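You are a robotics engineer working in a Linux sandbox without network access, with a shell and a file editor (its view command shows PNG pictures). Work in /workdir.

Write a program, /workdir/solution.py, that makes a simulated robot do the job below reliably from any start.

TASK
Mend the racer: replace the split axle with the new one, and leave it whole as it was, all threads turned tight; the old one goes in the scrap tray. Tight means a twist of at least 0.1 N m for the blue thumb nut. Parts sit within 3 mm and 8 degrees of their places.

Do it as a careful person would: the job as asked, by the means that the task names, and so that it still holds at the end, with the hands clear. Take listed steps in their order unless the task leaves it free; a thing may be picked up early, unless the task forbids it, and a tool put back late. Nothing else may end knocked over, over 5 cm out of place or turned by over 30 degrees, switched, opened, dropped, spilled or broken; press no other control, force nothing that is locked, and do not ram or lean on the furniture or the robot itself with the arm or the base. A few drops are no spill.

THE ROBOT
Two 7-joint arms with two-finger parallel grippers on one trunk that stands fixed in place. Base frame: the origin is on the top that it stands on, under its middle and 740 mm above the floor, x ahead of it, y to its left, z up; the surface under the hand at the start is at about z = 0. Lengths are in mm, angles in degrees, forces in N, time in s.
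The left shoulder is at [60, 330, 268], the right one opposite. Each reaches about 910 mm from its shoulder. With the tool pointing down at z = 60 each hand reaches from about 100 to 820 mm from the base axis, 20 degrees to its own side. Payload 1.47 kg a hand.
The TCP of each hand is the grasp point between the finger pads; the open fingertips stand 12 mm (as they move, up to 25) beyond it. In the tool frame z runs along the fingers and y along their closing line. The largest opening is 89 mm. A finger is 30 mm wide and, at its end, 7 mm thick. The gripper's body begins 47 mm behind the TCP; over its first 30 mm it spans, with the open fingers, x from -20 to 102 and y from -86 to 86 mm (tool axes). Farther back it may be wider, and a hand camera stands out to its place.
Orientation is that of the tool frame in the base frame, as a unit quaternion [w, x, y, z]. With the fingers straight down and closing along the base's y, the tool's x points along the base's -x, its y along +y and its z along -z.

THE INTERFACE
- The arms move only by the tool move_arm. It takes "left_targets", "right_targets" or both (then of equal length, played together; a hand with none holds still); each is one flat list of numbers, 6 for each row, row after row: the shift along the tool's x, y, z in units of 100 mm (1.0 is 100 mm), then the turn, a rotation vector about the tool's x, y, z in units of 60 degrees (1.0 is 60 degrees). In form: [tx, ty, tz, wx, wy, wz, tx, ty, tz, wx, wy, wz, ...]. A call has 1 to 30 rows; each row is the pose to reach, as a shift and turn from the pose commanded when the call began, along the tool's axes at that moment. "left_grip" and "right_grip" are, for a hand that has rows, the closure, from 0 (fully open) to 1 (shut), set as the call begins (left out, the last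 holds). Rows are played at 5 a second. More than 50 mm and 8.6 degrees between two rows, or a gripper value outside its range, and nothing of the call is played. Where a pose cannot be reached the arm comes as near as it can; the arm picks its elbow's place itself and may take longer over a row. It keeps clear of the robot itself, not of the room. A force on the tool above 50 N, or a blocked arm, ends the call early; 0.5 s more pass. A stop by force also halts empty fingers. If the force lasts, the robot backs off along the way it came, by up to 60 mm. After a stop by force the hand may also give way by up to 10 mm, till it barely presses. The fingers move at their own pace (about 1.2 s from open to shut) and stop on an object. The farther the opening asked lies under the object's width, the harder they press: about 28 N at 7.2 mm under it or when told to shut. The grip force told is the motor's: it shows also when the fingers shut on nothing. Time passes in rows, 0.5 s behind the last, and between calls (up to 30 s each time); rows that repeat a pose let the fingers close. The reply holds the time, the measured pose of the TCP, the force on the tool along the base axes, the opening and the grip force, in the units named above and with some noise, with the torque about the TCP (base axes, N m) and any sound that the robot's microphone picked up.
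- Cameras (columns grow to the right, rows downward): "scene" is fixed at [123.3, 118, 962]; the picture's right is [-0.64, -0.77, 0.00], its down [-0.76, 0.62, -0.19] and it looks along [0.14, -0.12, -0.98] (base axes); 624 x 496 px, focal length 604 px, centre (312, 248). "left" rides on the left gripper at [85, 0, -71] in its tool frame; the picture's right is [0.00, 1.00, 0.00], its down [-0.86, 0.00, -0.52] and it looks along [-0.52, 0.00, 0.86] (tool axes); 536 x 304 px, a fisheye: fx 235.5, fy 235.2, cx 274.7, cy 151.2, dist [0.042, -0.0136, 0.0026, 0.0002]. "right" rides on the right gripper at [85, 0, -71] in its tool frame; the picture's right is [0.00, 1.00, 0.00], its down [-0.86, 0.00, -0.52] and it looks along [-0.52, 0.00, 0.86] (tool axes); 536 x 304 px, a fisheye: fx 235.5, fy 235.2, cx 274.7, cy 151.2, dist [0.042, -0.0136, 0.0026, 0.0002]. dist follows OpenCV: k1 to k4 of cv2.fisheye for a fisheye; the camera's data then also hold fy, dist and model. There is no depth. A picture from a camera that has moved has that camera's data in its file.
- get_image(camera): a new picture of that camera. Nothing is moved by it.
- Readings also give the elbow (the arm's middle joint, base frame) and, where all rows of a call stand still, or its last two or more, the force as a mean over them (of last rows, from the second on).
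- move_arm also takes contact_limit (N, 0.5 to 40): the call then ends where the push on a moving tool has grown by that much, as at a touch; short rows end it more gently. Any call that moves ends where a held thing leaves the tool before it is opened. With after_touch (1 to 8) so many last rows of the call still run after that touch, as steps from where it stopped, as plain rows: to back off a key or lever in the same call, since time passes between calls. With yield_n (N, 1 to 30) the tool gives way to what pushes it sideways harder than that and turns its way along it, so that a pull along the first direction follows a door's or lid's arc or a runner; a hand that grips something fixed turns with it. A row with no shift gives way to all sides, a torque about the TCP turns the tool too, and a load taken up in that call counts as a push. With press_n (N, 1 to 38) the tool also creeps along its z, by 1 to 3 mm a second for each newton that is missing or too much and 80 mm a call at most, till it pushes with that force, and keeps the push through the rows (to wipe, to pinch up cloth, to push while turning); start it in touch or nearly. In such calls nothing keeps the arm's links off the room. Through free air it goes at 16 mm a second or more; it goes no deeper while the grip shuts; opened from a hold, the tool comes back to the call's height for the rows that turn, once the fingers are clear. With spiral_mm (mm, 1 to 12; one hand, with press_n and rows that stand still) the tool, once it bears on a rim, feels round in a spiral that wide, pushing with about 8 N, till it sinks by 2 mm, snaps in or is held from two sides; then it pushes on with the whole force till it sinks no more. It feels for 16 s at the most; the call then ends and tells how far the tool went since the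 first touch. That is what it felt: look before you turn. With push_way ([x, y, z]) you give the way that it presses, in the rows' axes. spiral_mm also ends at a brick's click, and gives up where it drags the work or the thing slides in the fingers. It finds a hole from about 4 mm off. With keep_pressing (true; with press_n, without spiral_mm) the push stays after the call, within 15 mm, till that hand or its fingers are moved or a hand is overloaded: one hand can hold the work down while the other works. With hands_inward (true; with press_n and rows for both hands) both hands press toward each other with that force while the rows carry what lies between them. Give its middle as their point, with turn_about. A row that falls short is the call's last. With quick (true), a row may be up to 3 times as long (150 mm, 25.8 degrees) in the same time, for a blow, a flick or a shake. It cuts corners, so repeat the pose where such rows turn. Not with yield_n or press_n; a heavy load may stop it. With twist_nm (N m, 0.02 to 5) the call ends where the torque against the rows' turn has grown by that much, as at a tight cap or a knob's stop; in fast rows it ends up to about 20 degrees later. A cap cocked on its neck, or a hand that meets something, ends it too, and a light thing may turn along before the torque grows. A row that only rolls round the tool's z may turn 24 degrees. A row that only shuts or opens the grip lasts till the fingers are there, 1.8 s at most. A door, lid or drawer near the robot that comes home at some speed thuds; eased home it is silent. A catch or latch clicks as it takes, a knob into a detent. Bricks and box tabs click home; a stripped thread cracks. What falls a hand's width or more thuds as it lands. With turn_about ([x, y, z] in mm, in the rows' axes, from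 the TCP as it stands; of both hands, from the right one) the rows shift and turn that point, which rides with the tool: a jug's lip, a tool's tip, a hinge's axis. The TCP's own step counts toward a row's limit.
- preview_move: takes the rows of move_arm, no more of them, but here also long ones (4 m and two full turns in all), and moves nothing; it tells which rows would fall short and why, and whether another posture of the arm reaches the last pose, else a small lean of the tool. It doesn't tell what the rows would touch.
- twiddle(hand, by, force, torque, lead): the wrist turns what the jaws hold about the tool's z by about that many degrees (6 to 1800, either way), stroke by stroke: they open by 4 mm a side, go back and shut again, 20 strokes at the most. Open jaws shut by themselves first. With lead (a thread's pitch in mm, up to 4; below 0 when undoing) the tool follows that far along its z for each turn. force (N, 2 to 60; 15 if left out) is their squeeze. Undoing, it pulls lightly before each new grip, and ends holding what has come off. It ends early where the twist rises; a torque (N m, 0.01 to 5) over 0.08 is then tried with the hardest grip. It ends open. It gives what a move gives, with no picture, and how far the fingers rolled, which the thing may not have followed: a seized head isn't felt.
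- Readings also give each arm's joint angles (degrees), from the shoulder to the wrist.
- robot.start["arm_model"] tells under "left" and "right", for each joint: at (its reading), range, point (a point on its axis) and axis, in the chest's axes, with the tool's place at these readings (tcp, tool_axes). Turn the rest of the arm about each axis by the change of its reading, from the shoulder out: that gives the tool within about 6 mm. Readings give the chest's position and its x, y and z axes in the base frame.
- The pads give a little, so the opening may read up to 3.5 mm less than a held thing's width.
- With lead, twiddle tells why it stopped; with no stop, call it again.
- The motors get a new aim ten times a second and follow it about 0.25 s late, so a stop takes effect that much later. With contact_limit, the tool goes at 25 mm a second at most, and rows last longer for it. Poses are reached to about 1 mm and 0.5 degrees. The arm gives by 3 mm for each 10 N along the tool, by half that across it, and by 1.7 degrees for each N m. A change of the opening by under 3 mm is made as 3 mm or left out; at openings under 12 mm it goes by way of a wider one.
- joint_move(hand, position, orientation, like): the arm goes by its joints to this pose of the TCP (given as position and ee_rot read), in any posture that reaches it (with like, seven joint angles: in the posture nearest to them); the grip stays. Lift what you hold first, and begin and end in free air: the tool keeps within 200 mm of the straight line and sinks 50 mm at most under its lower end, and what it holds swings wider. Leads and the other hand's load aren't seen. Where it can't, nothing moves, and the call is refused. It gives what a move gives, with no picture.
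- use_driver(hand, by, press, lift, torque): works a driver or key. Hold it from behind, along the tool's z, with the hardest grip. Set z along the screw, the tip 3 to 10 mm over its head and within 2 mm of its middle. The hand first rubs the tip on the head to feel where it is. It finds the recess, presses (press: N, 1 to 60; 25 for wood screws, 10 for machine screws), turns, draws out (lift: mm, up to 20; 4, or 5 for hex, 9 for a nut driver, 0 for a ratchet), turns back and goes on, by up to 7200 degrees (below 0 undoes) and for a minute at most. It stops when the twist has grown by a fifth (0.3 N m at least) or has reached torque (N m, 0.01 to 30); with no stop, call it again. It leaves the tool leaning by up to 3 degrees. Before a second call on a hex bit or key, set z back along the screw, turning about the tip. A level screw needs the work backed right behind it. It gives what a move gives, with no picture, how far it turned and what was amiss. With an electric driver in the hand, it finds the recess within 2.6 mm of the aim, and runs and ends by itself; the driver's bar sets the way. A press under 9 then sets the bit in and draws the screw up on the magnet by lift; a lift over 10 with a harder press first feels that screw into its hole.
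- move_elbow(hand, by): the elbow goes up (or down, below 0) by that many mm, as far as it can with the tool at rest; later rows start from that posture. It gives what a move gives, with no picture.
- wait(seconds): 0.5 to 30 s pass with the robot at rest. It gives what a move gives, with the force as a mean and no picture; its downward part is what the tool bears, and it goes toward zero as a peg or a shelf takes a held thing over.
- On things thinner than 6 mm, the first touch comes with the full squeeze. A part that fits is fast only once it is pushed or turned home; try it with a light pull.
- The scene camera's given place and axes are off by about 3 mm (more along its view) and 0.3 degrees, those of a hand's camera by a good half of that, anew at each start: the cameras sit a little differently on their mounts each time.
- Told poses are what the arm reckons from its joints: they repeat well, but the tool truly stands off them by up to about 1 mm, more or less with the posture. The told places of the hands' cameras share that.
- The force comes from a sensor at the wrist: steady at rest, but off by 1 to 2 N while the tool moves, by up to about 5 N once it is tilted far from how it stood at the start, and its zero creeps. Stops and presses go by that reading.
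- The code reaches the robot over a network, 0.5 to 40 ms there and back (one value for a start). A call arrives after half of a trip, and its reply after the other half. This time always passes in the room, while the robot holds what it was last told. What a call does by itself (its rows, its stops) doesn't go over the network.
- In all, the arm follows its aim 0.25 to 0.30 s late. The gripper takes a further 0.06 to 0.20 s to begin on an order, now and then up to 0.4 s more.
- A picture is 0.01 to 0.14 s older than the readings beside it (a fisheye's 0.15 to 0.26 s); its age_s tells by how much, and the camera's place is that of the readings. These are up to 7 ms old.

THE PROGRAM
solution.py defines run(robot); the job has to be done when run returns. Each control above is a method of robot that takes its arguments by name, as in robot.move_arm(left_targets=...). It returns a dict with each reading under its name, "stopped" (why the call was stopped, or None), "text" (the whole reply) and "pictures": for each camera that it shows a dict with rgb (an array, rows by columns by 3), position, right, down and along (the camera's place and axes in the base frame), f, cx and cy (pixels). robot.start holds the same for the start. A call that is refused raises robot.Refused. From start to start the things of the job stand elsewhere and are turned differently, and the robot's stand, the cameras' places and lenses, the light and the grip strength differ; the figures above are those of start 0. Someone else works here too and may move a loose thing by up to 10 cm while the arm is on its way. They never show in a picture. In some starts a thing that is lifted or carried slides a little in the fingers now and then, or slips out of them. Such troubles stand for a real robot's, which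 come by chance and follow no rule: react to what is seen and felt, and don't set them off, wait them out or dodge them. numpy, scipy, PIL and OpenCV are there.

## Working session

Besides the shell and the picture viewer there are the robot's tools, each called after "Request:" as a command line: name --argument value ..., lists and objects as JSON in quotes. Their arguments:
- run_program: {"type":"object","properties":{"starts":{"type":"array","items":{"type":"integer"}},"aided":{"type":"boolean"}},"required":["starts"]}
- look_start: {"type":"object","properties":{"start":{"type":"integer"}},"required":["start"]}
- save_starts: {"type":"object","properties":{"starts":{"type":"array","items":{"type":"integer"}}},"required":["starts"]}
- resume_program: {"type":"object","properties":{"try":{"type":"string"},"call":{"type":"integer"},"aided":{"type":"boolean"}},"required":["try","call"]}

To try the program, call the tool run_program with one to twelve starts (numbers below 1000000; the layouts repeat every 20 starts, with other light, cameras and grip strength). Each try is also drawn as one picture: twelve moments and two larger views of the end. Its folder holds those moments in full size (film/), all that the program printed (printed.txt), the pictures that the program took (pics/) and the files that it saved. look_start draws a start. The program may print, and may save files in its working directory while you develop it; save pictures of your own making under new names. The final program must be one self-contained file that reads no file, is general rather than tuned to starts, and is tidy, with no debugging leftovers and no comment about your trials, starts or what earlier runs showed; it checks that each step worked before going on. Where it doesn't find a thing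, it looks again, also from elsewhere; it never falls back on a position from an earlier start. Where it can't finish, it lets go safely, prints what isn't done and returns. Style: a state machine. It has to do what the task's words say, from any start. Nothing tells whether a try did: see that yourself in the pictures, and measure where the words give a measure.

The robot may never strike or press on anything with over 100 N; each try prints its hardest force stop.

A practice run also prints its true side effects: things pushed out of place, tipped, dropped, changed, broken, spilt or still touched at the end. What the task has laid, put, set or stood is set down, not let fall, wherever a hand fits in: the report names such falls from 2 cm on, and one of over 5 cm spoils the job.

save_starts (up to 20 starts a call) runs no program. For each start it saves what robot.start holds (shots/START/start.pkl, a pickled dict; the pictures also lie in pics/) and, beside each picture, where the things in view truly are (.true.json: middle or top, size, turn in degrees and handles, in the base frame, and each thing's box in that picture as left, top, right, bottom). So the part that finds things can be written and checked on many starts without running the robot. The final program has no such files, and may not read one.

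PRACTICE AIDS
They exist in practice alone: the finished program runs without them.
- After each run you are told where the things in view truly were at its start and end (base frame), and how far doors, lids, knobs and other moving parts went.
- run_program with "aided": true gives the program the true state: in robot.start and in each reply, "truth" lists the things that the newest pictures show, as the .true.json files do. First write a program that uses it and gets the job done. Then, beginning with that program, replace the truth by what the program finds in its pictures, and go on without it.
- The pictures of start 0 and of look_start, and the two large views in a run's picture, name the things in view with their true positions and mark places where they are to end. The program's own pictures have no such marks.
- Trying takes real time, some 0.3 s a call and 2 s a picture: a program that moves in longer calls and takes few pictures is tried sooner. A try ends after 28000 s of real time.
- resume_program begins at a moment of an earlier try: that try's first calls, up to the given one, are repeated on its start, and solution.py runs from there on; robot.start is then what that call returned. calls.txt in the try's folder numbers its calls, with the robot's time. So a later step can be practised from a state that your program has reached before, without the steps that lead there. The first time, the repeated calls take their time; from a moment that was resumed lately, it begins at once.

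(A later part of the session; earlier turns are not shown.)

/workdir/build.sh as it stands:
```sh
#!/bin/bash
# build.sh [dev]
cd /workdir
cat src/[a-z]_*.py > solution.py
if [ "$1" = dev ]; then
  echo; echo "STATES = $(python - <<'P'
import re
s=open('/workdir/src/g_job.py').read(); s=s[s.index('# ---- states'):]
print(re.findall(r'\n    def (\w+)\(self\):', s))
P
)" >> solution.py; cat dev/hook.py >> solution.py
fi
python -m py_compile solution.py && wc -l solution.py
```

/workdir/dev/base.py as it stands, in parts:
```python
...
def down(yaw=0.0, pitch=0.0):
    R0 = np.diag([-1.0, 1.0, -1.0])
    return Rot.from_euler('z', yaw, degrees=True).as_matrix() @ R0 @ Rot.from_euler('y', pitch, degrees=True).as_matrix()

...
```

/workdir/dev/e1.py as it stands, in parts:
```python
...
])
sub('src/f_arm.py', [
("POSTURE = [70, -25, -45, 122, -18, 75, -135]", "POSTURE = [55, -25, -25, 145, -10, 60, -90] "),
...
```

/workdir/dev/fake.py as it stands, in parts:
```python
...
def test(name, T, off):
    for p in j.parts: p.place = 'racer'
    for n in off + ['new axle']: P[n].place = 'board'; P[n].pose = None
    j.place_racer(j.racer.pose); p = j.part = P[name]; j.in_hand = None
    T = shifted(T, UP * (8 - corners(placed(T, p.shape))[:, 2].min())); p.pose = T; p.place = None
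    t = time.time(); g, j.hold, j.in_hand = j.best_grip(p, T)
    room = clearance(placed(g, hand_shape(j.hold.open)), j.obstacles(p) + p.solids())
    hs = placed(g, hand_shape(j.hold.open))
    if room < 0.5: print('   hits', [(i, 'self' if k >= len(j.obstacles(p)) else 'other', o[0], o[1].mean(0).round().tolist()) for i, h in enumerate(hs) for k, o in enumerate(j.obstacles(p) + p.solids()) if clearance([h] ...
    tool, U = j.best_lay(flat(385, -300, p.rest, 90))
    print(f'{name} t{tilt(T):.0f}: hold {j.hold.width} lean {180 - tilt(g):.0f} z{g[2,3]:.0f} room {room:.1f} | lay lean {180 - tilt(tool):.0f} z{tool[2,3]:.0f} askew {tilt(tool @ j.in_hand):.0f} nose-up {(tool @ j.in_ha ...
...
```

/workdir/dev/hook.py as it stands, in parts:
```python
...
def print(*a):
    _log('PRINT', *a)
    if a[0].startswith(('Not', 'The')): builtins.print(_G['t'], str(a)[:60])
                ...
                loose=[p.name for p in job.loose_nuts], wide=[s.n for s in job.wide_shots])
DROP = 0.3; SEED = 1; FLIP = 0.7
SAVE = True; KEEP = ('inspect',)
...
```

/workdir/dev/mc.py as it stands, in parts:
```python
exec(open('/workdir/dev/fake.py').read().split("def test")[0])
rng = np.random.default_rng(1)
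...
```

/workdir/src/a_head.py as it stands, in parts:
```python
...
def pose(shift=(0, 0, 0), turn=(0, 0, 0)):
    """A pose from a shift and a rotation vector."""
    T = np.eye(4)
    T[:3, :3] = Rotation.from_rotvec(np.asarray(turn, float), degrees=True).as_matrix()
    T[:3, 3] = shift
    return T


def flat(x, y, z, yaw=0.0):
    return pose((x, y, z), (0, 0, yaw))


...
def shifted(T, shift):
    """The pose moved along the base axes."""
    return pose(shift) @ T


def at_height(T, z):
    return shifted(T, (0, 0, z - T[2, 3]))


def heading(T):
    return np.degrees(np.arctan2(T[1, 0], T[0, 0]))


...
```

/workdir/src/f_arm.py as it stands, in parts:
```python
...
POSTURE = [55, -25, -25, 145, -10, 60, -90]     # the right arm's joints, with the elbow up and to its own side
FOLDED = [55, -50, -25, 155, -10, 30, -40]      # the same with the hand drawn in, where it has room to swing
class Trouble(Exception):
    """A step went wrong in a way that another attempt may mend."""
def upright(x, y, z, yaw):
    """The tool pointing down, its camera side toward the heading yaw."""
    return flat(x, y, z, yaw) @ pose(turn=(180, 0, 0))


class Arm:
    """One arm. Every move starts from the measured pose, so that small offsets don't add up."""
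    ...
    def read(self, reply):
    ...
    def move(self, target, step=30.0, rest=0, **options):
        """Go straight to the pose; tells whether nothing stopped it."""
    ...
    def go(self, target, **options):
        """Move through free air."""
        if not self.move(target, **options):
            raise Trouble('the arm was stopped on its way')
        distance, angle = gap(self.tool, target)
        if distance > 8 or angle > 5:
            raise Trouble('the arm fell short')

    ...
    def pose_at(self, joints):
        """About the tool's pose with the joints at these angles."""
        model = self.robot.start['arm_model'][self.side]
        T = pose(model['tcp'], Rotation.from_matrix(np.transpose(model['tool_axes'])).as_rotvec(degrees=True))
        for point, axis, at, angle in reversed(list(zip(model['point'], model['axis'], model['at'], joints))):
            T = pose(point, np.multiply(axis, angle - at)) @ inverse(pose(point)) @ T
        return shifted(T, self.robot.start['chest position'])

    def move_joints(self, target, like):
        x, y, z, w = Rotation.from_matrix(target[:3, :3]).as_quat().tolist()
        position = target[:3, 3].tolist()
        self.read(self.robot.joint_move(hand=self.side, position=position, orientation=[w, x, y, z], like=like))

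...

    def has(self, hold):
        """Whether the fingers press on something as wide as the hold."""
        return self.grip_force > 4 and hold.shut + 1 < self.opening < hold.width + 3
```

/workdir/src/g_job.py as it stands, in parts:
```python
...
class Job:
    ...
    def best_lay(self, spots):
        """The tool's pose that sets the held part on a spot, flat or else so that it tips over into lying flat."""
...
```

Request:
resume_program --try "020_start62" --call 886 --aided true

```text
start 62: the program crashed; ended at 1318 s after 7 calls; force stops 0; side effects: rc nut is still touched; picture: runs/026_start62/film.png
truly, at the start (base frame, mm): narrow axle middle [230.0, -122.0, 29.0], turned -90.0 degrees; new axle middle [299.0, -420.0, 26.0], turned 49.0 degrees; green racer body middle [230.0, -166.0, 54.0], turned -90.0 degrees; white racer wing middle [230.0, -246.0, 62.0], turned -90.0 degrees; blue thumb nut middle [230.0, -146.0, 63.0], turned -90.0 degrees; blue thumb nut middle [230.0, -224.0, 68.0], turned -90.0 degrees; split axle middle [230.0, -242.0, 29.0], turned -90.0 degrees; scrap tray top [295.0, 55.0, 12.0], turned -90.0 degrees; scrap tray middle [295.0, 55.0, 23.0], turned -90.0 degrees; racer chassis middle [230.0, -180.0, 44.0], turned -90.0 degrees; racer repair kit board middle [275.0, -180.0, 14.0], turned -90.0 degrees; racer leaflet middle [555.0, -197.0, 133.0], turned -87.0 degrees
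truly, at the end (base frame, mm): narrow axle middle [231.0, -121.0, 29.0], turned -91.0 degrees; new axle middle [228.0, -241.0, 29.0], turned 89.0 degrees; green racer body middle [230.0, -165.0, 54.0], turned -92.0 degrees; white racer wing middle [212.0, -330.0, 15.0], turned 89.0 degrees; blue thumb nut middle [197.0, -28.0, 15.0], turned -148.0 degrees; blue thumb nut middle [272.0, 4.0, 453.0], turned 154.0 degrees; split axle middle [297.0, 55.0, 30.0], turned -90.0 degrees; scrap tray top [295.0, 56.0, 12.0], turned -90.0 degrees; red t-shirt middle [383.0, 301.0, 32.0], its own corners (two of the hem, then the upper outer ends) [[304.0, 297.0, 1.0], [376.0, 306.0, 1.0], [432.0, 203.0, 1.0], [328.0, 378.0, 1.0]], the middle of its top edge [466.0, 280.0, 5.0], 20% lying open; blue plug middle [137.0, 512.0, 6.0], turned -90.0 degrees; blue plug middle [137.0, 558.0, 6.0], turned -90.0 degrees; green plug middle [140.0, 622.0, 6.0], turned -90.0 degrees; green plug middle [140.0, 668.0, 6.0], turned -90.0 degrees; scrap tray middle [295.0, 56.0, 23.0], turned -90.0 degrees
refused it found no way there; nothing moved
ok [  48.  -48.  -17.  142. -170.  -92.  143.] [  92.2 -268.   330.4]
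ok [  51.  -49.  -23.  156. -131.  -54.   95.] [123.9 -77.6 342. ]
ok [ 53. -49. -24. 154. -93. -26.  54.] [262.3 -20.1 457. ]
refused it found no way there; nothing moved
Traceback (most recent call last):
  File "solution.py", line 219, in straighten
    self.move_joints(target, POSTURE)
    ~~~~~~~~~~~~~~~~^^^^^^^^^^^^^^^^^
  File "solution.py", line 235, in f
    try: mj(self, T, like)
         ~~^^^^^^^^^^^^^^^
  File "solution.py", line 205, in move_joints
    self.read(self.robot.joint_move(hand=self.side, position=position, orientation=[w, x, y, z], like=like))
              ~~~~~~~~~~~~~~~~~~~~~^^^^^^^^^^^^^^^^^^^^^^^^^^^^^^^^^^^^^^^^^^^^^^^^^^^^^^^^^^^^^^^^^^^^^^^^
Refused: it found no way there; nothing moved

During handling of the above exception, another exception occurred:

Traceback (most recent call last):
  File "solution.py", line 240, in run
    arm.straighten()
    ~~~~~~~~~~~~~~^^
  File "solution.py", line 223, in straighten
    self.move_joints(at_height(midway, max(midway[2, 3], 330)), FOLDED[:4] + wrist)
    ~~~~~~~~~~~~~~~~^^^^^^^^^^^^^^^^^^^^^^^^^^^^^^^^^^^^^^^^^^^^^^^^^^^^^^^^^^^^^^^
  File "solution.py", line 235, in f
    try: mj(self, T, like)
         ~~^^^^^^^^^^^^^^^
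  File "solution.py", line 205, in move_joints
    self.read(self.robot.joint_move(hand=self.side, position=position, orientation=[w, x, y, z], like=like))
              ~~~~~~~~~~~~~~~~~~~~~^^^^^^^^^^^^^^^^^^^^^^^^^^^^^^^^^^^^^^^^^^^^^^^^^^^^^^^^^^^^^^^^^^^^^^^^
Refused: it found no way there; nothing moved
```

```bash
cd /workdir && python - <<'P'
import re
s = open('src/f_arm.py').read()
a = s.index("    def move_joints(self"); b = s.index("    def has(self")
s = s[:a] + '''    def move_joints(self, like, target=None):
        """Go by the joints into a posture, or to a pose in a posture like it; tells whether there was a way."""
        target = self.pose_at(like) if target is None else target
        x, y, z, w = Rotation.from_matrix(target[:3, :3]).as_quat().tolist()
        position = target[:3, 3].tolist()
        try:
            self.read(self.robot.joint_move(hand=self.side, position=position, orientation=[w, x, y, z], like=like))
        except self.robot.Refused:
            return False
        return True

    def straighten(self):
        """High over the table, go back into the working posture, the tool pointing down."""
        for dx, dy in ((0, 0), (40, 0), (0, -40), (0, 40), (-40, 0)):
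            if self.tool[2, 3] < 250:
                self.move(shifted(self.tool, (dx, dy, 40)))
            self.move(at_height(self.tool, max(self.tool[2, 3], 330)))
            if self.tool[2, 3] > 250:
                break
        else:
            raise Trouble('the arm cannot rise')
        target = upright(*np.clip(self.tool[:3, 3], (260, -330, 330), (330, 100, 380)), 180)
        if self.move_joints(POSTURE, target):
            return
        bend = np.copysign(25, self.joints[5])      # where the hand would swing too wide, the wrist unwinds bit by bit
        for wrist in np.linspace((self.joints[4], bend, self.joints[6]), (-10, bend, -40), 4).tolist():
            self.move_joints(FOLDED[:4] + wrist)
        self.move_joints(FOLDED)
        if not self.move_joints(POSTURE, target):
            self.go(target)

''' + s[b:]
open('src/f_arm.py', 'w').write(s)
P
cat src/a_head.py src/f_arm.py > solution.py; cat >> solution.py <<'P'
def run(robot):
    arm = Arm(robot, 'right')
    mj = Arm.move_joints
    def f(self, *a):
        ok = mj(self, *a); print(ok, np.round(self.joints), self.tool[:3, 3]); return ok
    Arm.move_joints = f
    if robot.start['time_s'] < 1400: arm.move(upright(*arm.tool[:3, 3], heading(arm.tool @ pose(turn=(180, 0, 0)))))
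    arm.straighten()
P
```

```text
(no output)
```

Request:
resume_program --try "020_start62" --call 886 --aided true

```text
start 62: the program ran to its end; ended at 1324 s after 9 calls; force stops 0; side effects: rc nut is still touched; picture: runs/027_start62/film.png
truly, at the start (base frame, mm): narrow axle middle [230.0, -122.0, 29.0], turned -90.0 degrees; new axle middle [299.0, -420.0, 26.0], turned 49.0 degrees; green racer body middle [230.0, -166.0, 54.0], turned -90.0 degrees; white racer wing middle [230.0, -246.0, 62.0], turned -90.0 degrees; blue thumb nut middle [230.0, -146.0, 63.0], turned -90.0 degrees; blue thumb nut middle [230.0, -224.0, 68.0], turned -90.0 degrees; split axle middle [230.0, -242.0, 29.0], turned -90.0 degrees; scrap tray top [295.0, 55.0, 12.0], turned -90.0 degrees; scrap tray middle [295.0, 55.0, 23.0], turned -90.0 degrees; racer chassis middle [230.0, -180.0, 44.0], turned -90.0 degrees; racer repair kit board middle [275.0, -180.0, 14.0], turned -90.0 degrees; racer leaflet middle [555.0, -197.0, 133.0], turned -87.0 degrees
truly, at the end (base frame, mm): narrow axle middle [231.0, -121.0, 29.0], turned -91.0 degrees; new axle middle [228.0, -241.0, 29.0], turned 89.0 degrees; green racer body middle [230.0, -165.0, 54.0], turned -92.0 degrees; white racer wing middle [212.0, -330.0, 15.0], turned 89.0 degrees; blue thumb nut middle [197.0, -28.0, 15.0], turned -148.0 degrees; blue thumb nut middle [323.0, -180.0, 304.0], turned -70.0 degrees; split axle middle [297.0, 55.0, 30.0], turned -90.0 degrees; scrap tray top [295.0, 56.0, 12.0], turned -90.0 degrees; racer chassis middle [230.0, -179.0, 44.0], turned -91.0 degrees; racer repair kit board middle [275.0, -180.0, 14.0], turned -90.0 degrees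; racer leaflet middle [555.0, -197.0, 133.0], turned -87.0 degrees; red t-shirt middle [383.0, 301.0, 32.0], its own corners (two of the hem, then the upper outer ends) [[304.0, 297.0, 1.0], [376.0, 306.0, 1.0], [432.0, 203.0, 1.0], [328.0, 378.0, 1.0]], the middle of its top edge [466.0, 280.0, 5.0], 20% lying open; blue plug middle [137.0, 512.0, 6.0], turned -90.0 degrees; scrap tray middle [295.0, 56.0, 23.0], turned -90.0 degrees; blue plug middle [137.0, 558.0, 6.0], turned -90.0 degrees; green plug middle [140.0, 622.0, 6.0], turned -90.0 degrees
False [ -17.   -7.   42.  106. -175.  -79.  145.] [ 323.7 -179.8  329.6]
True [  51.  -49.  -26.  156. -167.  -25.  134.] [ 283.1 -128.7  257.2]
True [  52.  -50.  -24.  156. -116.  -26.   79.] [241.1 -32.7 378. ]
True [ 55. -50. -25. 155. -64. -25.  21.] [306.2 -36.4 525. ]
True [ 54. -50. -25. 155. -12. -25. -38.] [ 422.1 -135.8  571.6]
True [ 56. -50. -26. 155. -11.  30. -39.] [ 388.5 -113.   336.1]
True [  90.  -50.  -38.  129.  -28.   93. -119.] [ 323.3 -179.9  329.9]
```

```bash
cd /workdir && sed -i 's/^DROP = 0.3; SEED = 1; FLIP = 0.7/DROP = 0.25; SEED = 1; FLIP = 1.0/' dev/hook.py && ./build.sh dev && awk 'length>120' src/*.py && python - <<'P'
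exec(open('/workdir/dev/fake.py').read().replace("j.best_lay(flat(385, -300, p.rest, 90))", "j.best_lay([flat(385, -300, p.rest, 90), flat(385, -240, p.rest, 90)])"))
P
```

```text
1596 solution.py
wing t180: hold 56.2 lean 8 z34 room 7.1 | lay lean 82 z67 askew 90 nose-up -1.00 yaw 30 0.2s
wing t180: hold 56.2 lean 8 z34 room 7.1 | lay lean 82 z67 askew 90 nose-up -1.00 yaw 30 0.2s
wing t180: hold 23.6 lean 15 z40 room 4.3 | lay lean 66 z38 askew 99 nose-up -0.99 yaw 60 0.3s
wing t168: hold 56.2 lean 10 z35 room 2.2 | lay lean 82 z67 askew 76 nose-up -0.97 yaw 60 0.1s
wing t90: hold 68.6 lean 22 z50 room 5.7 | lay lean 16 z48 askew 51 nose-up 0.00 yaw 90 0.1s
wing t90: hold 23.6 lean 52 z71 room 7.5 | lay lean 16 z51 askew 21 nose-up 0.36 yaw 90 0.1s
wing t0: hold 68.6 lean 0 z29 room 7.5 | lay lean 0 z29 askew 0 nose-up 0.00 yaw 90 0.1s
body t0: hold 16.6 lean 0 z53 room 1.3 | lay lean 0 z53 askew 0 nose-up -0.00 yaw 90 0.1s
body t0: hold 53.8 lean 0 z32 room 7.4 | lay lean 0 z32 askew 0 nose-up -0.00 yaw 90 0.1s
body t90: hold 18 lean 0 z63 room 7.5 | lay lean 26 z61 askew 64 nose-up 0.00 yaw 90 0.1s
   hits [(3, 'other', 'dark', [295.0, -130.0, 28.0]), (3, 'other', 'dark', [280.0, -96.0, 51.0]), (4, 'other', 'dark', [280.0, -130.0, 21.0]), (4, 'other', 'dark', [295.0, -130.0, 28.0]), (4, 'other', 'dark', [280.0, -96.0, 51.0]), (4, 'other', 'dark', [306.0, -72.0, 28.0])]
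body t150: hold 53.8 lean 37 z50 room 0.0 | lay lean 82 z88 askew 76 nose-up 0.97 yaw 90 0.3s
rear nut t90: hold 25.3 lean 22 z40 room 7.5 | lay lean 25 z41 askew 43 nose-up 0.00 yaw 150 0.2s
rear nut t0: hold 25.3 lean 0 z36 room 7.5 | lay lean 0 z36 askew 0 nose-up 0.00 yaw -90 0.2s
rear nut t0: hold 25.3 lean 0 z36 room 5.6 | lay lean 0 z36 askew 0 nose-up 0.00 yaw 180 0.3s
new axle t90: hold 35.6 lean 22 z91 room 7.5 | lay lean 68 z33 askew 0 nose-up 0.00 yaw 150 0.1s
new axle t0: hold 75.4 lean 0 z36 room 5.6 | lay lean 0 z36 askew 0 nose-up 0.00 yaw 90 0.1s
new axle t0: hold 75.4 lean 15 z35 room 5.6 | lay lean 0 z36 askew 0 nose-up -0.00 yaw -90 0.1s
```

Request:
run_program --starts '[62,77,74,64,43,50,58,71]' --aided true

```text
start 62: the program ran to its end; ended at 1008 s after 601 calls; force stops 0; side effects: none; picture: runs/028_start62/film.png
truly, at the start (base frame, mm): narrow axle middle [230.0, -122.0, 29.0], turned -90.0 degrees; new axle middle [299.0, -420.0, 26.0], turned 49.0 degrees; green racer body middle [230.0, -166.0, 54.0], turned -90.0 degrees; white racer wing middle [230.0, -246.0, 62.0], turned -90.0 degrees; blue thumb nut middle [230.0, -146.0, 63.0], turned -90.0 degrees; blue thumb nut middle [230.0, -224.0, 68.0], turned -90.0 degrees; split axle middle [230.0, -242.0, 29.0], turned -90.0 degrees; scrap tray top [295.0, 55.0, 12.0], turned -90.0 degrees; scrap tray middle [295.0, 55.0, 23.0], turned -90.0 degrees; racer chassis middle [230.0, -180.0, 44.0], turned -90.0 degrees; racer repair kit board middle [275.0, -180.0, 14.0], turned -90.0 degrees; racer leaflet middle [555.0, -197.0, 133.0], turned -87.0 degrees
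truly, at the end (base frame, mm): narrow axle middle [230.0, -121.0, 29.0], turned -90.0 degrees; new axle middle [231.0, -242.0, 29.0], turned 89.0 degrees; green racer body middle [230.0, -166.0, 54.0], turned -92.0 degrees; white racer wing middle [228.0, -246.0, 62.0], turned -92.0 degrees; blue thumb nut middle [230.0, -146.0, 63.0], turned 122.0 degrees; blue thumb nut middle [230.0, -224.0, 68.0], turned -1.0 degrees; split axle middle [297.0, 53.0, 30.0], turned -90.0 degrees; scrap tray top [295.0, 55.0, 12.0], turned -90.0 degrees; racer chassis middle [230.0, -180.0, 44.0], turned -91.0 degrees; racer repair kit board middle [275.0, -180.0, 14.0], turned -90.0 degrees; racer leaflet middle [555.0, -197.0, 133.0], turned -87.0 degrees; scrap tray middle [295.0, 55.0, 23.0], turned -90.0 degrees; red t-shirt middle [383.0, 301.0, 32.0], its own corners (two of the hem, then the upper outer ends) [[304.0, 297.0, 1.0], [376.0, 306.0, 1.0], [432.0, 203.0, 1.0], [328.0, 378.0, 1.0]], the middle of its top edge [466.0, 280.0, 5.0], 20% lying open; blue plug middle [137.0, 512.0, 6.0], turned -90.0 degrees; blue plug middle [137.0, 558.0, 6.0], turned -90.0 degrees; green plug middle [140.0, 622.0, 6.0], turned -90.0 degrees
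1007.8 ('The racer is whole again with its new axle and tight nuts;

start 77: the program ran to its end; ended at 1059 s after 627 calls; force stops 0; side effects: none; picture: runs/028_start77/film.png
truly, at the start (base frame, mm): narrow axle middle [230.0, -22.0, 29.0], turned -90.0 degrees; new axle middle [268.0, -361.0, 26.0], turned 45.0 degrees; green racer body middle [230.0, -66.0, 54.0], turned -90.0 degrees; white racer wing middle [230.0, -146.0, 62.0], turned -90.0 degrees; blue thumb nut middle [230.0, -46.0, 63.0], turned -90.0 degrees; blue thumb nut middle [230.0, -124.0, 68.0], turned -90.0 degrees; split axle middle [230.0, -142.0, 29.0], turned -90.0 degrees; scrap tray top [295.0, 155.0, 12.0], turned -90.0 degrees; racer leaflet middle [548.0, -74.0, 133.0], turned -86.0 degrees; scrap tray middle [295.0, 155.0, 23.0], turned -90.0 degrees; racer repair kit board middle [275.0, -80.0, 14.0], turned -90.0 degrees; racer chassis middle [230.0, -80.0, 44.0], turned -90.0 degrees; red t-shirt middle [383.0, 401.0, 32.0], its own corners (two of the hem, then the upper outer ends) [[304.0, 397.0, 1.0], [376.0, 406.0, 1.0], [432.0, 303.0, 1.0], [328.0, 478.0, 1.0]], the middle of its top edge [466.0, 380.0, 5.0], 20% lying open
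truly, at the end (base frame, mm): narrow axle middle [231.0, -22.0, 29.0], turned -91.0 degrees; new axle middle [230.0, -142.0, 29.0], turned 90.0 degrees; green racer body middle [231.0, -66.0, 54.0], turned -91.0 degrees; white racer wing middle [229.0, -146.0, 62.0], turned -92.0 degrees; blue thumb nut middle [231.0, -46.0, 63.0], turned 98.0 degrees; blue thumb nut middle [230.0, -124.0, 68.0], turned 100.0 degrees; split axle middle [296.0, 153.0, 30.0], turned 90.0 degrees; scrap tray top [295.0, 155.0, 12.0], turned -90.0 degrees; racer chassis middle [230.0, -80.0, 44.0], turned -91.0 degrees; racer repair kit board middle [275.0, -80.0, 14.0], turned -90.0 degrees; red t-shirt middle [383.0, 401.0, 32.0], its own corners (two of the hem, then the upper outer ends) [[304.0, 397.0, 1.0], [376.0, 406.0, 1.0], [432.0, 303.0, 1.0], [328.0, 478.0, 1.0]], the middle of its top edge [466.0, 380.0, 5.0], 20% lying open; racer leaflet middle [548.0, -74.0, 133.0], turned -86.0 degrees; scrap tray middle [295.0, 155.0, 23.0], turned -90.0 degrees; blue plug middle [137.0, 612.0, 6.0], turned -90.0 degrees
1058.9 ('The racer is whole again with its new axle and tight nuts;

start 74: the program ran to its end; ended at 2315 s after 1959 calls; force stops 0; side effects: none; picture: runs/028_start74/film.png
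truly, at the start (base frame, mm): narrow axle middle [230.0, -22.0, 29.0], turned -90.0 degrees; new axle middle [240.0, -265.0, 26.0], turned -90.0 degrees; green racer body middle [230.0, -66.0, 54.0], turned -90.0 degrees; white racer wing middle [230.0, -146.0, 62.0], turned -90.0 degrees; blue thumb nut middle [230.0, -46.0, 63.0], turned -90.0 degrees; blue thumb nut middle [230.0, -124.0, 68.0], turned -90.0 degrees; split axle middle [230.0, -142.0, 29.0], turned -90.0 degrees; scrap tray top [295.0, 155.0, 12.0], turned -90.0 degrees; racer leaflet middle [524.0, -144.0, 133.0], turned -90.0 degrees; scrap tray middle [295.0, 155.0, 23.0], turned -90.0 degrees; racer chassis middle [230.0, -80.0, 44.0], turned -90.0 degrees; racer repair kit board middle [275.0, -80.0, 14.0], turned -90.0 degrees; red t-shirt middle [383.0, 401.0, 32.0], its own corners (two of the hem, then the upper outer ends) [[304.0, 397.0, 1.0], [376.0, 406.0, 1.0], [432.0, 303.0, 1.0], [328.0, 478.0, 1.0]], the middle of its top edge [466.0, 380.0, 5.0], 20% lying open
truly, at the end (base frame, mm): narrow axle middle [230.0, -22.0, 29.0], turned -90.0 degrees; new axle middle [230.0, -142.0, 29.0], turned -90.0 degrees; green racer body middle [230.0, -67.0, 54.0], turned -90.0 degrees; white racer wing middle [347.0, -157.0, 16.0], turned -90.0 degrees; blue thumb nut middle [197.0, 74.0, 15.0], turned -145.0 degrees; blue thumb nut middle [359.0, -317.0, 15.0], turned 103.0 degrees; split axle middle [296.0, 154.0, 30.0], turned -90.0 degrees; scrap tray top [295.0, 155.0, 12.0], turned -90.0 degrees; racer chassis middle [230.0, -80.0, 44.0], turned -90.0 degrees; racer repair kit board middle [275.0, -80.0, 14.0], turned -90.0 degrees; red t-shirt middle [383.0, 401.0, 32.0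], its own corners (two of the hem, then the upper outer ends) [[304.0, 397.0, 1.0], [376.0, 406.0, 1.0], [432.0, 303.0, 1.0], [328.0, 478.0, 1.0]], the middle of its top edge [466.0, 380.0, 5.0], 20% lying open; racer leaflet middle [560.0, -142.0, 133.0], turned -86.0 degrees; scrap tray middle [295.0, 155.0, 23.0], turned -90.0 degrees; blue plug middle [137.0, 612.0, 6.0], turned -90.0 degrees; blue plug middle [137.0, 658.0, 6.0], turned -90.0 degrees
2311.4 ('Not done:', 'the front nut is not on the racer; the rear n

start 64: the program ran to its end; ended at 1389 s after 877 calls; force stops 0; side effects: none; picture: runs/028_start64/film.png
truly, at the start (base frame, mm): narrow axle middle [230.0, -22.0, 29.0], turned -90.0 degrees; new axle middle [267.0, -354.0, 26.0], turned 171.0 degrees; green racer body middle [230.0, -66.0, 54.0], turned -90.0 degrees; white racer wing middle [230.0, -146.0, 62.0], turned -90.0 degrees; blue thumb nut middle [230.0, -46.0, 63.0], turned -90.0 degrees; blue thumb nut middle [230.0, -124.0, 68.0], turned -90.0 degrees; split axle middle [230.0, -142.0, 29.0], turned -90.0 degrees; scrap tray top [295.0, 155.0, 12.0], turned -90.0 degrees; racer leaflet middle [540.0, -62.0, 133.0], turned -84.0 degrees; scrap tray middle [295.0, 155.0, 23.0], turned -90.0 degrees; racer chassis middle [230.0, -80.0, 44.0], turned -90.0 degrees; racer repair kit board middle [275.0, -80.0, 14.0], turned -90.0 degrees; red t-shirt middle [383.0, 401.0, 32.0], its own corners (two of the hem, then the upper outer ends) [[304.0, 397.0, 1.0], [376.0, 406.0, 1.0], [432.0, 303.0, 1.0], [328.0, 478.0, 1.0]], the middle of its top edge [466.0, 380.0, 5.0], 20% lying open
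truly, at the end (base frame, mm): narrow axle middle [230.0, -22.0, 29.0], turned -91.0 degrees; new axle middle [229.0, -143.0, 29.0], turned 90.0 degrees; green racer body middle [231.0, -67.0, 54.0], turned -91.0 degrees; white racer wing middle [229.0, -146.0, 62.0], turned -91.0 degrees; blue thumb nut middle [231.0, -46.0, 63.0], turned 102.0 degrees; blue thumb nut middle [230.0, -124.0, 68.0], turned 162.0 degrees; split axle middle [296.0, 156.0, 30.0], turned -90.0 degrees; scrap tray top [295.0, 156.0, 12.0], turned -90.0 degrees; racer chassis middle [230.0, -80.0, 44.0], turned -91.0 degrees; racer repair kit board middle [275.0, -80.0, 14.0], turned -90.0 degrees; red t-shirt middle [383.0, 401.0, 32.0], its own corners (two of the hem, then the upper outer ends) [[304.0, 397.0, 1.0], [376.0, 406.0, 1.0], [432.0, 303.0, 1.0], [328.0, 478.0, 1.0]], the middle of its top edge [466.0, 380.0, 5.0], 20% lying open; racer leaflet middle [540.0, -62.0, 133.0], turned -84.0 degrees; scrap tray middle [295.0, 156.0, 23.0], turned -90.0 degrees; blue plug middle [137.0, 612.0, 6.0], turned -90.0 degrees; blue plug middle [137.0, 658.0, 6.0], turned -90.0 degrees
1388.6 ('The racer is whole again with its new axle and tight nuts;

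start 43: the program ran to its end; ended at 588 s after 374 calls; force stops 0; side effects: none; picture: runs/028_start43/film.png
truly, at the start (base frame, mm): narrow axle middle [280.0, -72.0, 29.0], turned -90.0 degrees; new axle middle [362.0, -384.0, 26.0], turned 142.0 degrees; green racer body middle [280.0, -116.0, 54.0], turned -90.0 degrees; white racer wing middle [280.0, -196.0, 62.0], turned -90.0 degrees; blue thumb nut middle [280.0, -96.0, 63.0], turned -90.0 degrees; blue thumb nut middle [280.0, -174.0, 68.0], turned -90.0 degrees; split axle middle [280.0, -192.0, 29.0], turned -90.0 degrees; scrap tray top [345.0, 105.0, 12.0], turned -90.0 degrees; scrap tray middle [345.0, 105.0, 23.0], turned -90.0 degrees; racer chassis middle [280.0, -130.0, 44.0], turned -90.0 degrees; racer repair kit board middle [325.0, -130.0, 14.0], turned -90.0 degrees; racer leaflet middle [584.0, -75.0, 133.0], turned -89.0 degrees
truly, at the end (base frame, mm): narrow axle middle [279.0, -72.0, 29.0], turned -89.0 degrees; new axle middle [392.0, -320.0, 26.0], turned 143.0 degrees; green racer body middle [379.0, -114.0, 24.0], turned -89.0 degrees; white racer wing middle [282.0, -393.0, 16.0], turned -89.0 degrees; blue thumb nut middle [245.0, 27.0, 15.0], turned -10.0 degrees; blue thumb nut middle [355.0, -259.0, 15.0], turned -109.0 degrees; split axle middle [344.0, 102.0, 30.0], turned 90.0 degrees; scrap tray top [368.0, 106.0, 12.0], turned -90.0 degrees; scrap tray middle [368.0, 106.0, 23.0], turned -90.0 degrees; racer chassis middle [280.0, -130.0, 44.0], turned -89.0 degrees; racer repair kit board middle [325.0, -130.0, 14.0], turned -90.0 degrees; red t-shirt middle [433.0, 351.0, 32.0], its own corners (two of the hem, then the upper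 outer ends) [[354.0, 347.0, 1.0], [426.0, 356.0, 1.0], [482.0, 253.0, 1.0], [378.0, 428.0, 1.0]], the middle of its top edge [516.0, 330.0, 5.0], 20% lying open; racer leaflet middle [584.0, -75.0, 133.0], turned -89.0 degrees; blue plug middle [187.0, 562.0, 6.0], turned -90.0 degrees; blue plug middle [187.0, 608.0, 6.0], turned -90.0 degrees; green plug middle [190.0, 672.0, 6.0], turned -90.0 degrees
553.7 ('Not done:', 'the new axle is not on the racer; the front n

start 50: the program ran to its end; ended at 1567 s after 784 calls; force stops 0; side effects: none; picture: runs/028_start50/film.png
truly, at the start (base frame, mm): narrow axle middle [230.0, -22.0, 29.0], turned -90.0 degrees; new axle middle [283.0, -352.0, 26.0], turned -121.0 degrees; green racer body middle [230.0, -66.0, 54.0], turned -90.0 degrees; white racer wing middle [230.0, -146.0, 62.0], turned -90.0 degrees; blue thumb nut middle [230.0, -46.0, 63.0], turned -90.0 degrees; blue thumb nut middle [230.0, -124.0, 68.0], turned -90.0 degrees; split axle middle [230.0, -142.0, 29.0], turned -90.0 degrees; scrap tray top [295.0, 155.0, 12.0], turned -90.0 degrees; racer leaflet middle [547.0, -43.0, 133.0], turned -91.0 degrees; scrap tray middle [295.0, 155.0, 23.0], turned -90.0 degrees; racer repair kit board middle [275.0, -80.0, 14.0], turned -90.0 degrees; racer chassis middle [230.0, -80.0, 44.0], turned -90.0 degrees; red t-shirt middle [383.0, 401.0, 32.0], its own corners (two of the hem, then the upper outer ends) [[304.0, 397.0, 1.0], [376.0, 406.0, 1.0], [432.0, 303.0, 1.0], [328.0, 478.0, 1.0]], the middle of its top edge [466.0, 380.0, 5.0], 20% lying open
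truly, at the end (base frame, mm): narrow axle middle [229.0, -20.0, 33.0], turned -89.0 degrees; new axle middle [181.0, -567.0, 18.0], turned -114.0 degrees; green racer body middle [323.0, -69.0, 23.0], turned -82.0 degrees; white racer wing middle [340.0, -235.0, 16.0], turned -89.0 degrees; blue thumb nut middle [185.0, 69.0, 15.0], turned 3.0 degrees; blue thumb nut middle [354.0, -315.0, 15.0], turned -144.0 degrees; split axle middle [230.0, -141.0, 34.0], turned -90.0 degrees; scrap tray top [294.0, 156.0, 12.0], turned -90.0 degrees; racer chassis middle [225.0, -78.0, 48.0], turned -90.0 degrees; racer repair kit board middle [274.0, -79.0, 14.0], turned -90.0 degrees; red t-shirt middle [383.0, 401.0, 32.0], its own corners (two of the hem, then the upper outer ends) [[304.0, 397.0, 1.0], [376.0, 406.0, 1.0], [432.0, 303.0, 1.0], [328.0, 478.0, 1.0]], the middle of its top edge [466.0, 380.0, 5.0], 20% lying open; racer leaflet middle [547.0, -43.0, 133.0], turned -91.0 degrees; scrap tray middle [294.0, 156.0, 23.0], turned -90.0 degrees; blue plug middle [137.0, 612.0, 6.0], turned -90.0 degrees; blue plug middle [137.0, 658.0, 6.0], turned -90.0 degrees
1562.2 ('Not done:', 'the new axle is not on the racer; the front n

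start 58: the program ran to its end; ended at 794 s after 476 calls; force stops 0; side effects: none; picture: runs/028_start58/film.png
truly, at the start (base frame, mm): narrow axle middle [230.0, -22.0, 29.0], turned -90.0 degrees; new axle middle [301.0, -341.0, 26.0], turned 20.0 degrees; green racer body middle [230.0, -66.0, 54.0], turned -90.0 degrees; white racer wing middle [230.0, -146.0, 62.0], turned -90.0 degrees; blue thumb nut middle [230.0, -46.0, 63.0], turned -90.0 degrees; blue thumb nut middle [230.0, -124.0, 68.0], turned -90.0 degrees; split axle middle [230.0, -142.0, 29.0], turned -90.0 degrees; scrap tray top [295.0, 155.0, 12.0], turned -90.0 degrees; scrap tray middle [295.0, 155.0, 23.0], turned -90.0 degrees; racer leaflet middle [547.0, -2.0, 133.0], turned -88.0 degrees; racer chassis middle [230.0, -80.0, 44.0], turned -90.0 degrees; racer repair kit board middle [275.0, -80.0, 14.0], turned -90.0 degrees; red t-shirt middle [383.0, 401.0, 32.0], its own corners (two of the hem, then the upper outer ends) [[304.0, 397.0, 1.0], [376.0, 406.0, 1.0], [432.0, 303.0, 1.0], [328.0, 478.0, 1.0]], the middle of its top edge [466.0, 380.0, 5.0], 20% lying open
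truly, at the end (base frame, mm): narrow axle middle [231.0, -19.0, 29.0], turned -91.0 degrees; new axle middle [237.0, -219.0, 26.0], turned -81.0 degrees; green racer body middle [329.0, -61.0, 24.0], turned -90.0 degrees; white racer wing middle [342.0, -232.0, 16.0], turned -91.0 degrees; blue thumb nut middle [197.0, 75.0, 15.0], turned 7.0 degrees; blue thumb nut middle [381.0, -359.0, 15.0], turned -171.0 degrees; split axle middle [296.0, 157.0, 30.0], turned -90.0 degrees; scrap tray top [295.0, 158.0, 12.0], turned -90.0 degrees; racer chassis middle [230.0, -78.0, 44.0], turned -91.0 degrees; racer repair kit board middle [275.0, -77.0, 14.0], turned -90.0 degrees; red t-shirt middle [383.0, 401.0, 32.0], its own corners (two of the hem, then the upper outer ends) [[304.0, 397.0, 1.0], [376.0, 406.0, 1.0], [432.0, 303.0, 1.0], [328.0, 478.0, 1.0]], the middle of its top edge [466.0, 380.0, 5.0], 20% lying open; racer leaflet middle [547.0, -2.0, 133.0], turned -88.0 degrees; scrap tray middle [295.0, 158.0, 23.0], turned -90.0 degrees; blue plug middle [137.0, 612.0, 6.0], turned -90.0 degrees
760.7 ('Not done:', 'the new axle is not on the racer; the front n

start 71: the program ran to its end; ended at 1210 s after 755 calls; force stops 0; side effects: none; picture: runs/028_start71/film.png
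truly, at the start (base frame, mm): narrow axle middle [230.0, -22.0, 29.0], turned -90.0 degrees; new axle middle [220.0, -295.0, 26.0], turned -4.0 degrees; green racer body middle [230.0, -66.0, 54.0], turned -90.0 degrees; white racer wing middle [230.0, -146.0, 62.0], turned -90.0 degrees; blue thumb nut middle [230.0, -46.0, 63.0], turned -90.0 degrees; blue thumb nut middle [230.0, -124.0, 68.0], turned -90.0 degrees; split axle middle [230.0, -142.0, 29.0], turned -90.0 degrees; scrap tray top [295.0, 155.0, 12.0], turned -90.0 degrees; scrap tray middle [295.0, 155.0, 23.0], turned -90.0 degrees; racer leaflet middle [552.0, -73.0, 133.0], turned -91.0 degrees; red t-shirt middle [383.0, 401.0, 32.0], its own corners (two of the hem, then the upper outer ends) [[304.0, 397.0, 1.0], [376.0, 406.0, 1.0], [432.0, 303.0, 1.0], [328.0, 478.0, 1.0]], the middle of its top edge [466.0, 380.0, 5.0], 20% lying open; racer chassis middle [230.0, -80.0, 44.0], turned -90.0 degrees; racer repair kit board middle [275.0, -80.0, 14.0], turned -90.0 degrees
truly, at the end (base frame, mm): narrow axle middle [230.0, -21.0, 29.0], turned -90.0 degrees; new axle middle [230.0, -141.0, 29.0], turned 90.0 degrees; green racer body middle [230.0, -66.0, 54.0], turned -91.0 degrees; white racer wing middle [229.0, -146.0, 62.0], turned -91.0 degrees; blue thumb nut middle [231.0, -46.0, 63.0], turned -52.0 degrees; blue thumb nut middle [230.0, -124.0, 68.0], turned 156.0 degrees; split axle middle [296.0, 155.0, 30.0], turned -90.0 degrees; scrap tray top [295.0, 155.0, 12.0], turned -90.0 degrees; racer chassis middle [230.0, -80.0, 44.0], turned -91.0 degrees; racer repair kit board middle [275.0, -80.0, 14.0], turned -90.0 degrees; red t-shirt middle [383.0, 401.0, 32.0], its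 own corners (two of the hem, then the upper outer ends) [[304.0, 397.0, 1.0], [376.0, 406.0, 1.0], [432.0, 303.0, 1.0], [328.0, 478.0, 1.0]], the middle of its top edge [466.0, 380.0, 5.0], 20% lying open; racer leaflet middle [552.0, -73.0, 133.0], turned -91.0 degrees; scrap tray middle [295.0, 155.0, 23.0], turned -90.0 degrees
1210.5 ('The racer is whole again with its new axle and tight nuts;
```

```bash
cd /workdir; dev/sm.sh 028 2>&1 | cut -c1-130 | uniq -f1 | head -190
```

```text
== 028_start43
 367 DROP split axle tray [33, 94, 115]
 387   hunt split axle true [281, 11, 26] t144 a0.94 
 461 scrap: the split axle did not come to rest where it should
 478   hunt split axle true [359, 105, 30] t144 a0.91 
 538 scrap: the split axle did not come to rest where it should
 545 lay_aside: there is no room for the split axle
 554 Not done: the new axle is not on the racer; the front nut is not on the racer; the rear nut is
== 028_start50
 320 lay_aside: the arm was stopped on its way
 338   hunt body true [324, -70, 23] t143 a0.96 
 401 grasp: the fingers met something on their way to the body
 488 grasp: the arm was stopped on its way
 574 grasp: the fingers met something on their way to the body
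 660 grasp: the arm fell short
 746 grasp: the fingers met something on their way to the body
 834 grasp: the arm fell short
 927 grasp: the fingers met something on their way to the body
 1021 grasp: the arm fell short
 1113 grasp: the fingers met something on their way to the body
 1202 grasp: the arm fell short
 1291 grasp: the fingers met something on their way to the body
 1380 grasp: the arm fell short
 1500   hunt body true [323, -69, 23] t143 a0.96 
 1537   hunt split axle true [230, -141, 34] t13 a0.88 
 1562 Not done: the new axle is not on the racer; the front nut is not on the racer; the rear nut is
== 028_start58
 261 DROP rear nut board [97, -189, 110]
 281   hunt rear nut true [333, -275, 15] t0 a0.86 
 545 DROP new axle racer [32, -155, 109]
 566   hunt new axle true [289, -171, 26] t162 a0.97 
 646 lift: the new axle sticks
 742 lay_aside: there is no room for the new axle
 761 Not done: the new axle is not on the racer; the front nut is not on the racer; the rear nut is
== 028_start62
 152 DROP front nut board [-30, 141, 106]
 173   hunt front nut true [198, -33, 15] t0 a0.92 
 550 DROP body racer [98, 4, 79]
 563 seat: the body is not in the fingers as it should be
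 582   hunt body true [329, -158, 24] t0 a0.91 
== 028_start64
 417 DROP new axle racer [37, -274, 82]
 432 seat: the new axle is not in the fingers as it should be
 451   hunt new axle true [314, -363, 26] t162 a0.21 BAD err 427 t74
 695 DROP wing racer [88, -159, 104]
 716   hunt wing true [308, -209, 16] t0 a0.96 
 798 DROP FLIP rear nut
 844   hunt rear nut true [336, -322, 21] t90 a1.00 
 1018   hunt rear nut true [328, -184, 20] t90 a1.00 
 1096 DROP rear nut racer [-2, -43, 109]
 1115   hunt rear nut true [230, -123, 75] t0 a0.98 
== 028_start71
 473 DROP wing racer [110, -171, 91]
 494   hunt wing true [342, -229, 16] t0 a0.92 
 618 DROP FLIP rear nut
 683   hunt rear nut true [304, -316, 20] t90 a0.99 
 875   hunt rear nut true [333, -181, 20] t90 a0.97 
== 028_start74
 133 DROP front nut board [-28, 153, 106]
 154   hunt front nut true [202, 75, 15] t0 a0.90 
 332 DROP rear nut board [-1, -45, 109]
 353   hunt rear nut true [418, -135, 13] t90 a1.00 
 430 grasp: the fingers met something on their way to the rear nut
 451   hunt rear nut true [420, -135, 13] t90 a1.00 
 517 grasp: the fingers met something on their way to the rear nut
 1441   hunt rear nut true [359, -318, 15] t0 a0.95 
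 1775 grasp: the fingers missed the wing
 1799   hunt wing true [354, -157, 16] t0 a0.93 
 2311 Not done: the front nut is not on the racer; the rear nut is not on the racer; the wing is not
== 028_start77
 255 DROP rear nut board [11, -72, 110]
 275   hunt rear nut true [243, -165, 73] t16 a1.00 
 467 DROP split axle tray [-1, -62, 101]
 488   hunt split axle true [230, -142, 29] t115 a0.93 
 835 DROP front nut racer [-31, 145, 106]
 856   hunt front nut true [201, 61, 15] t0 a0.91 
```

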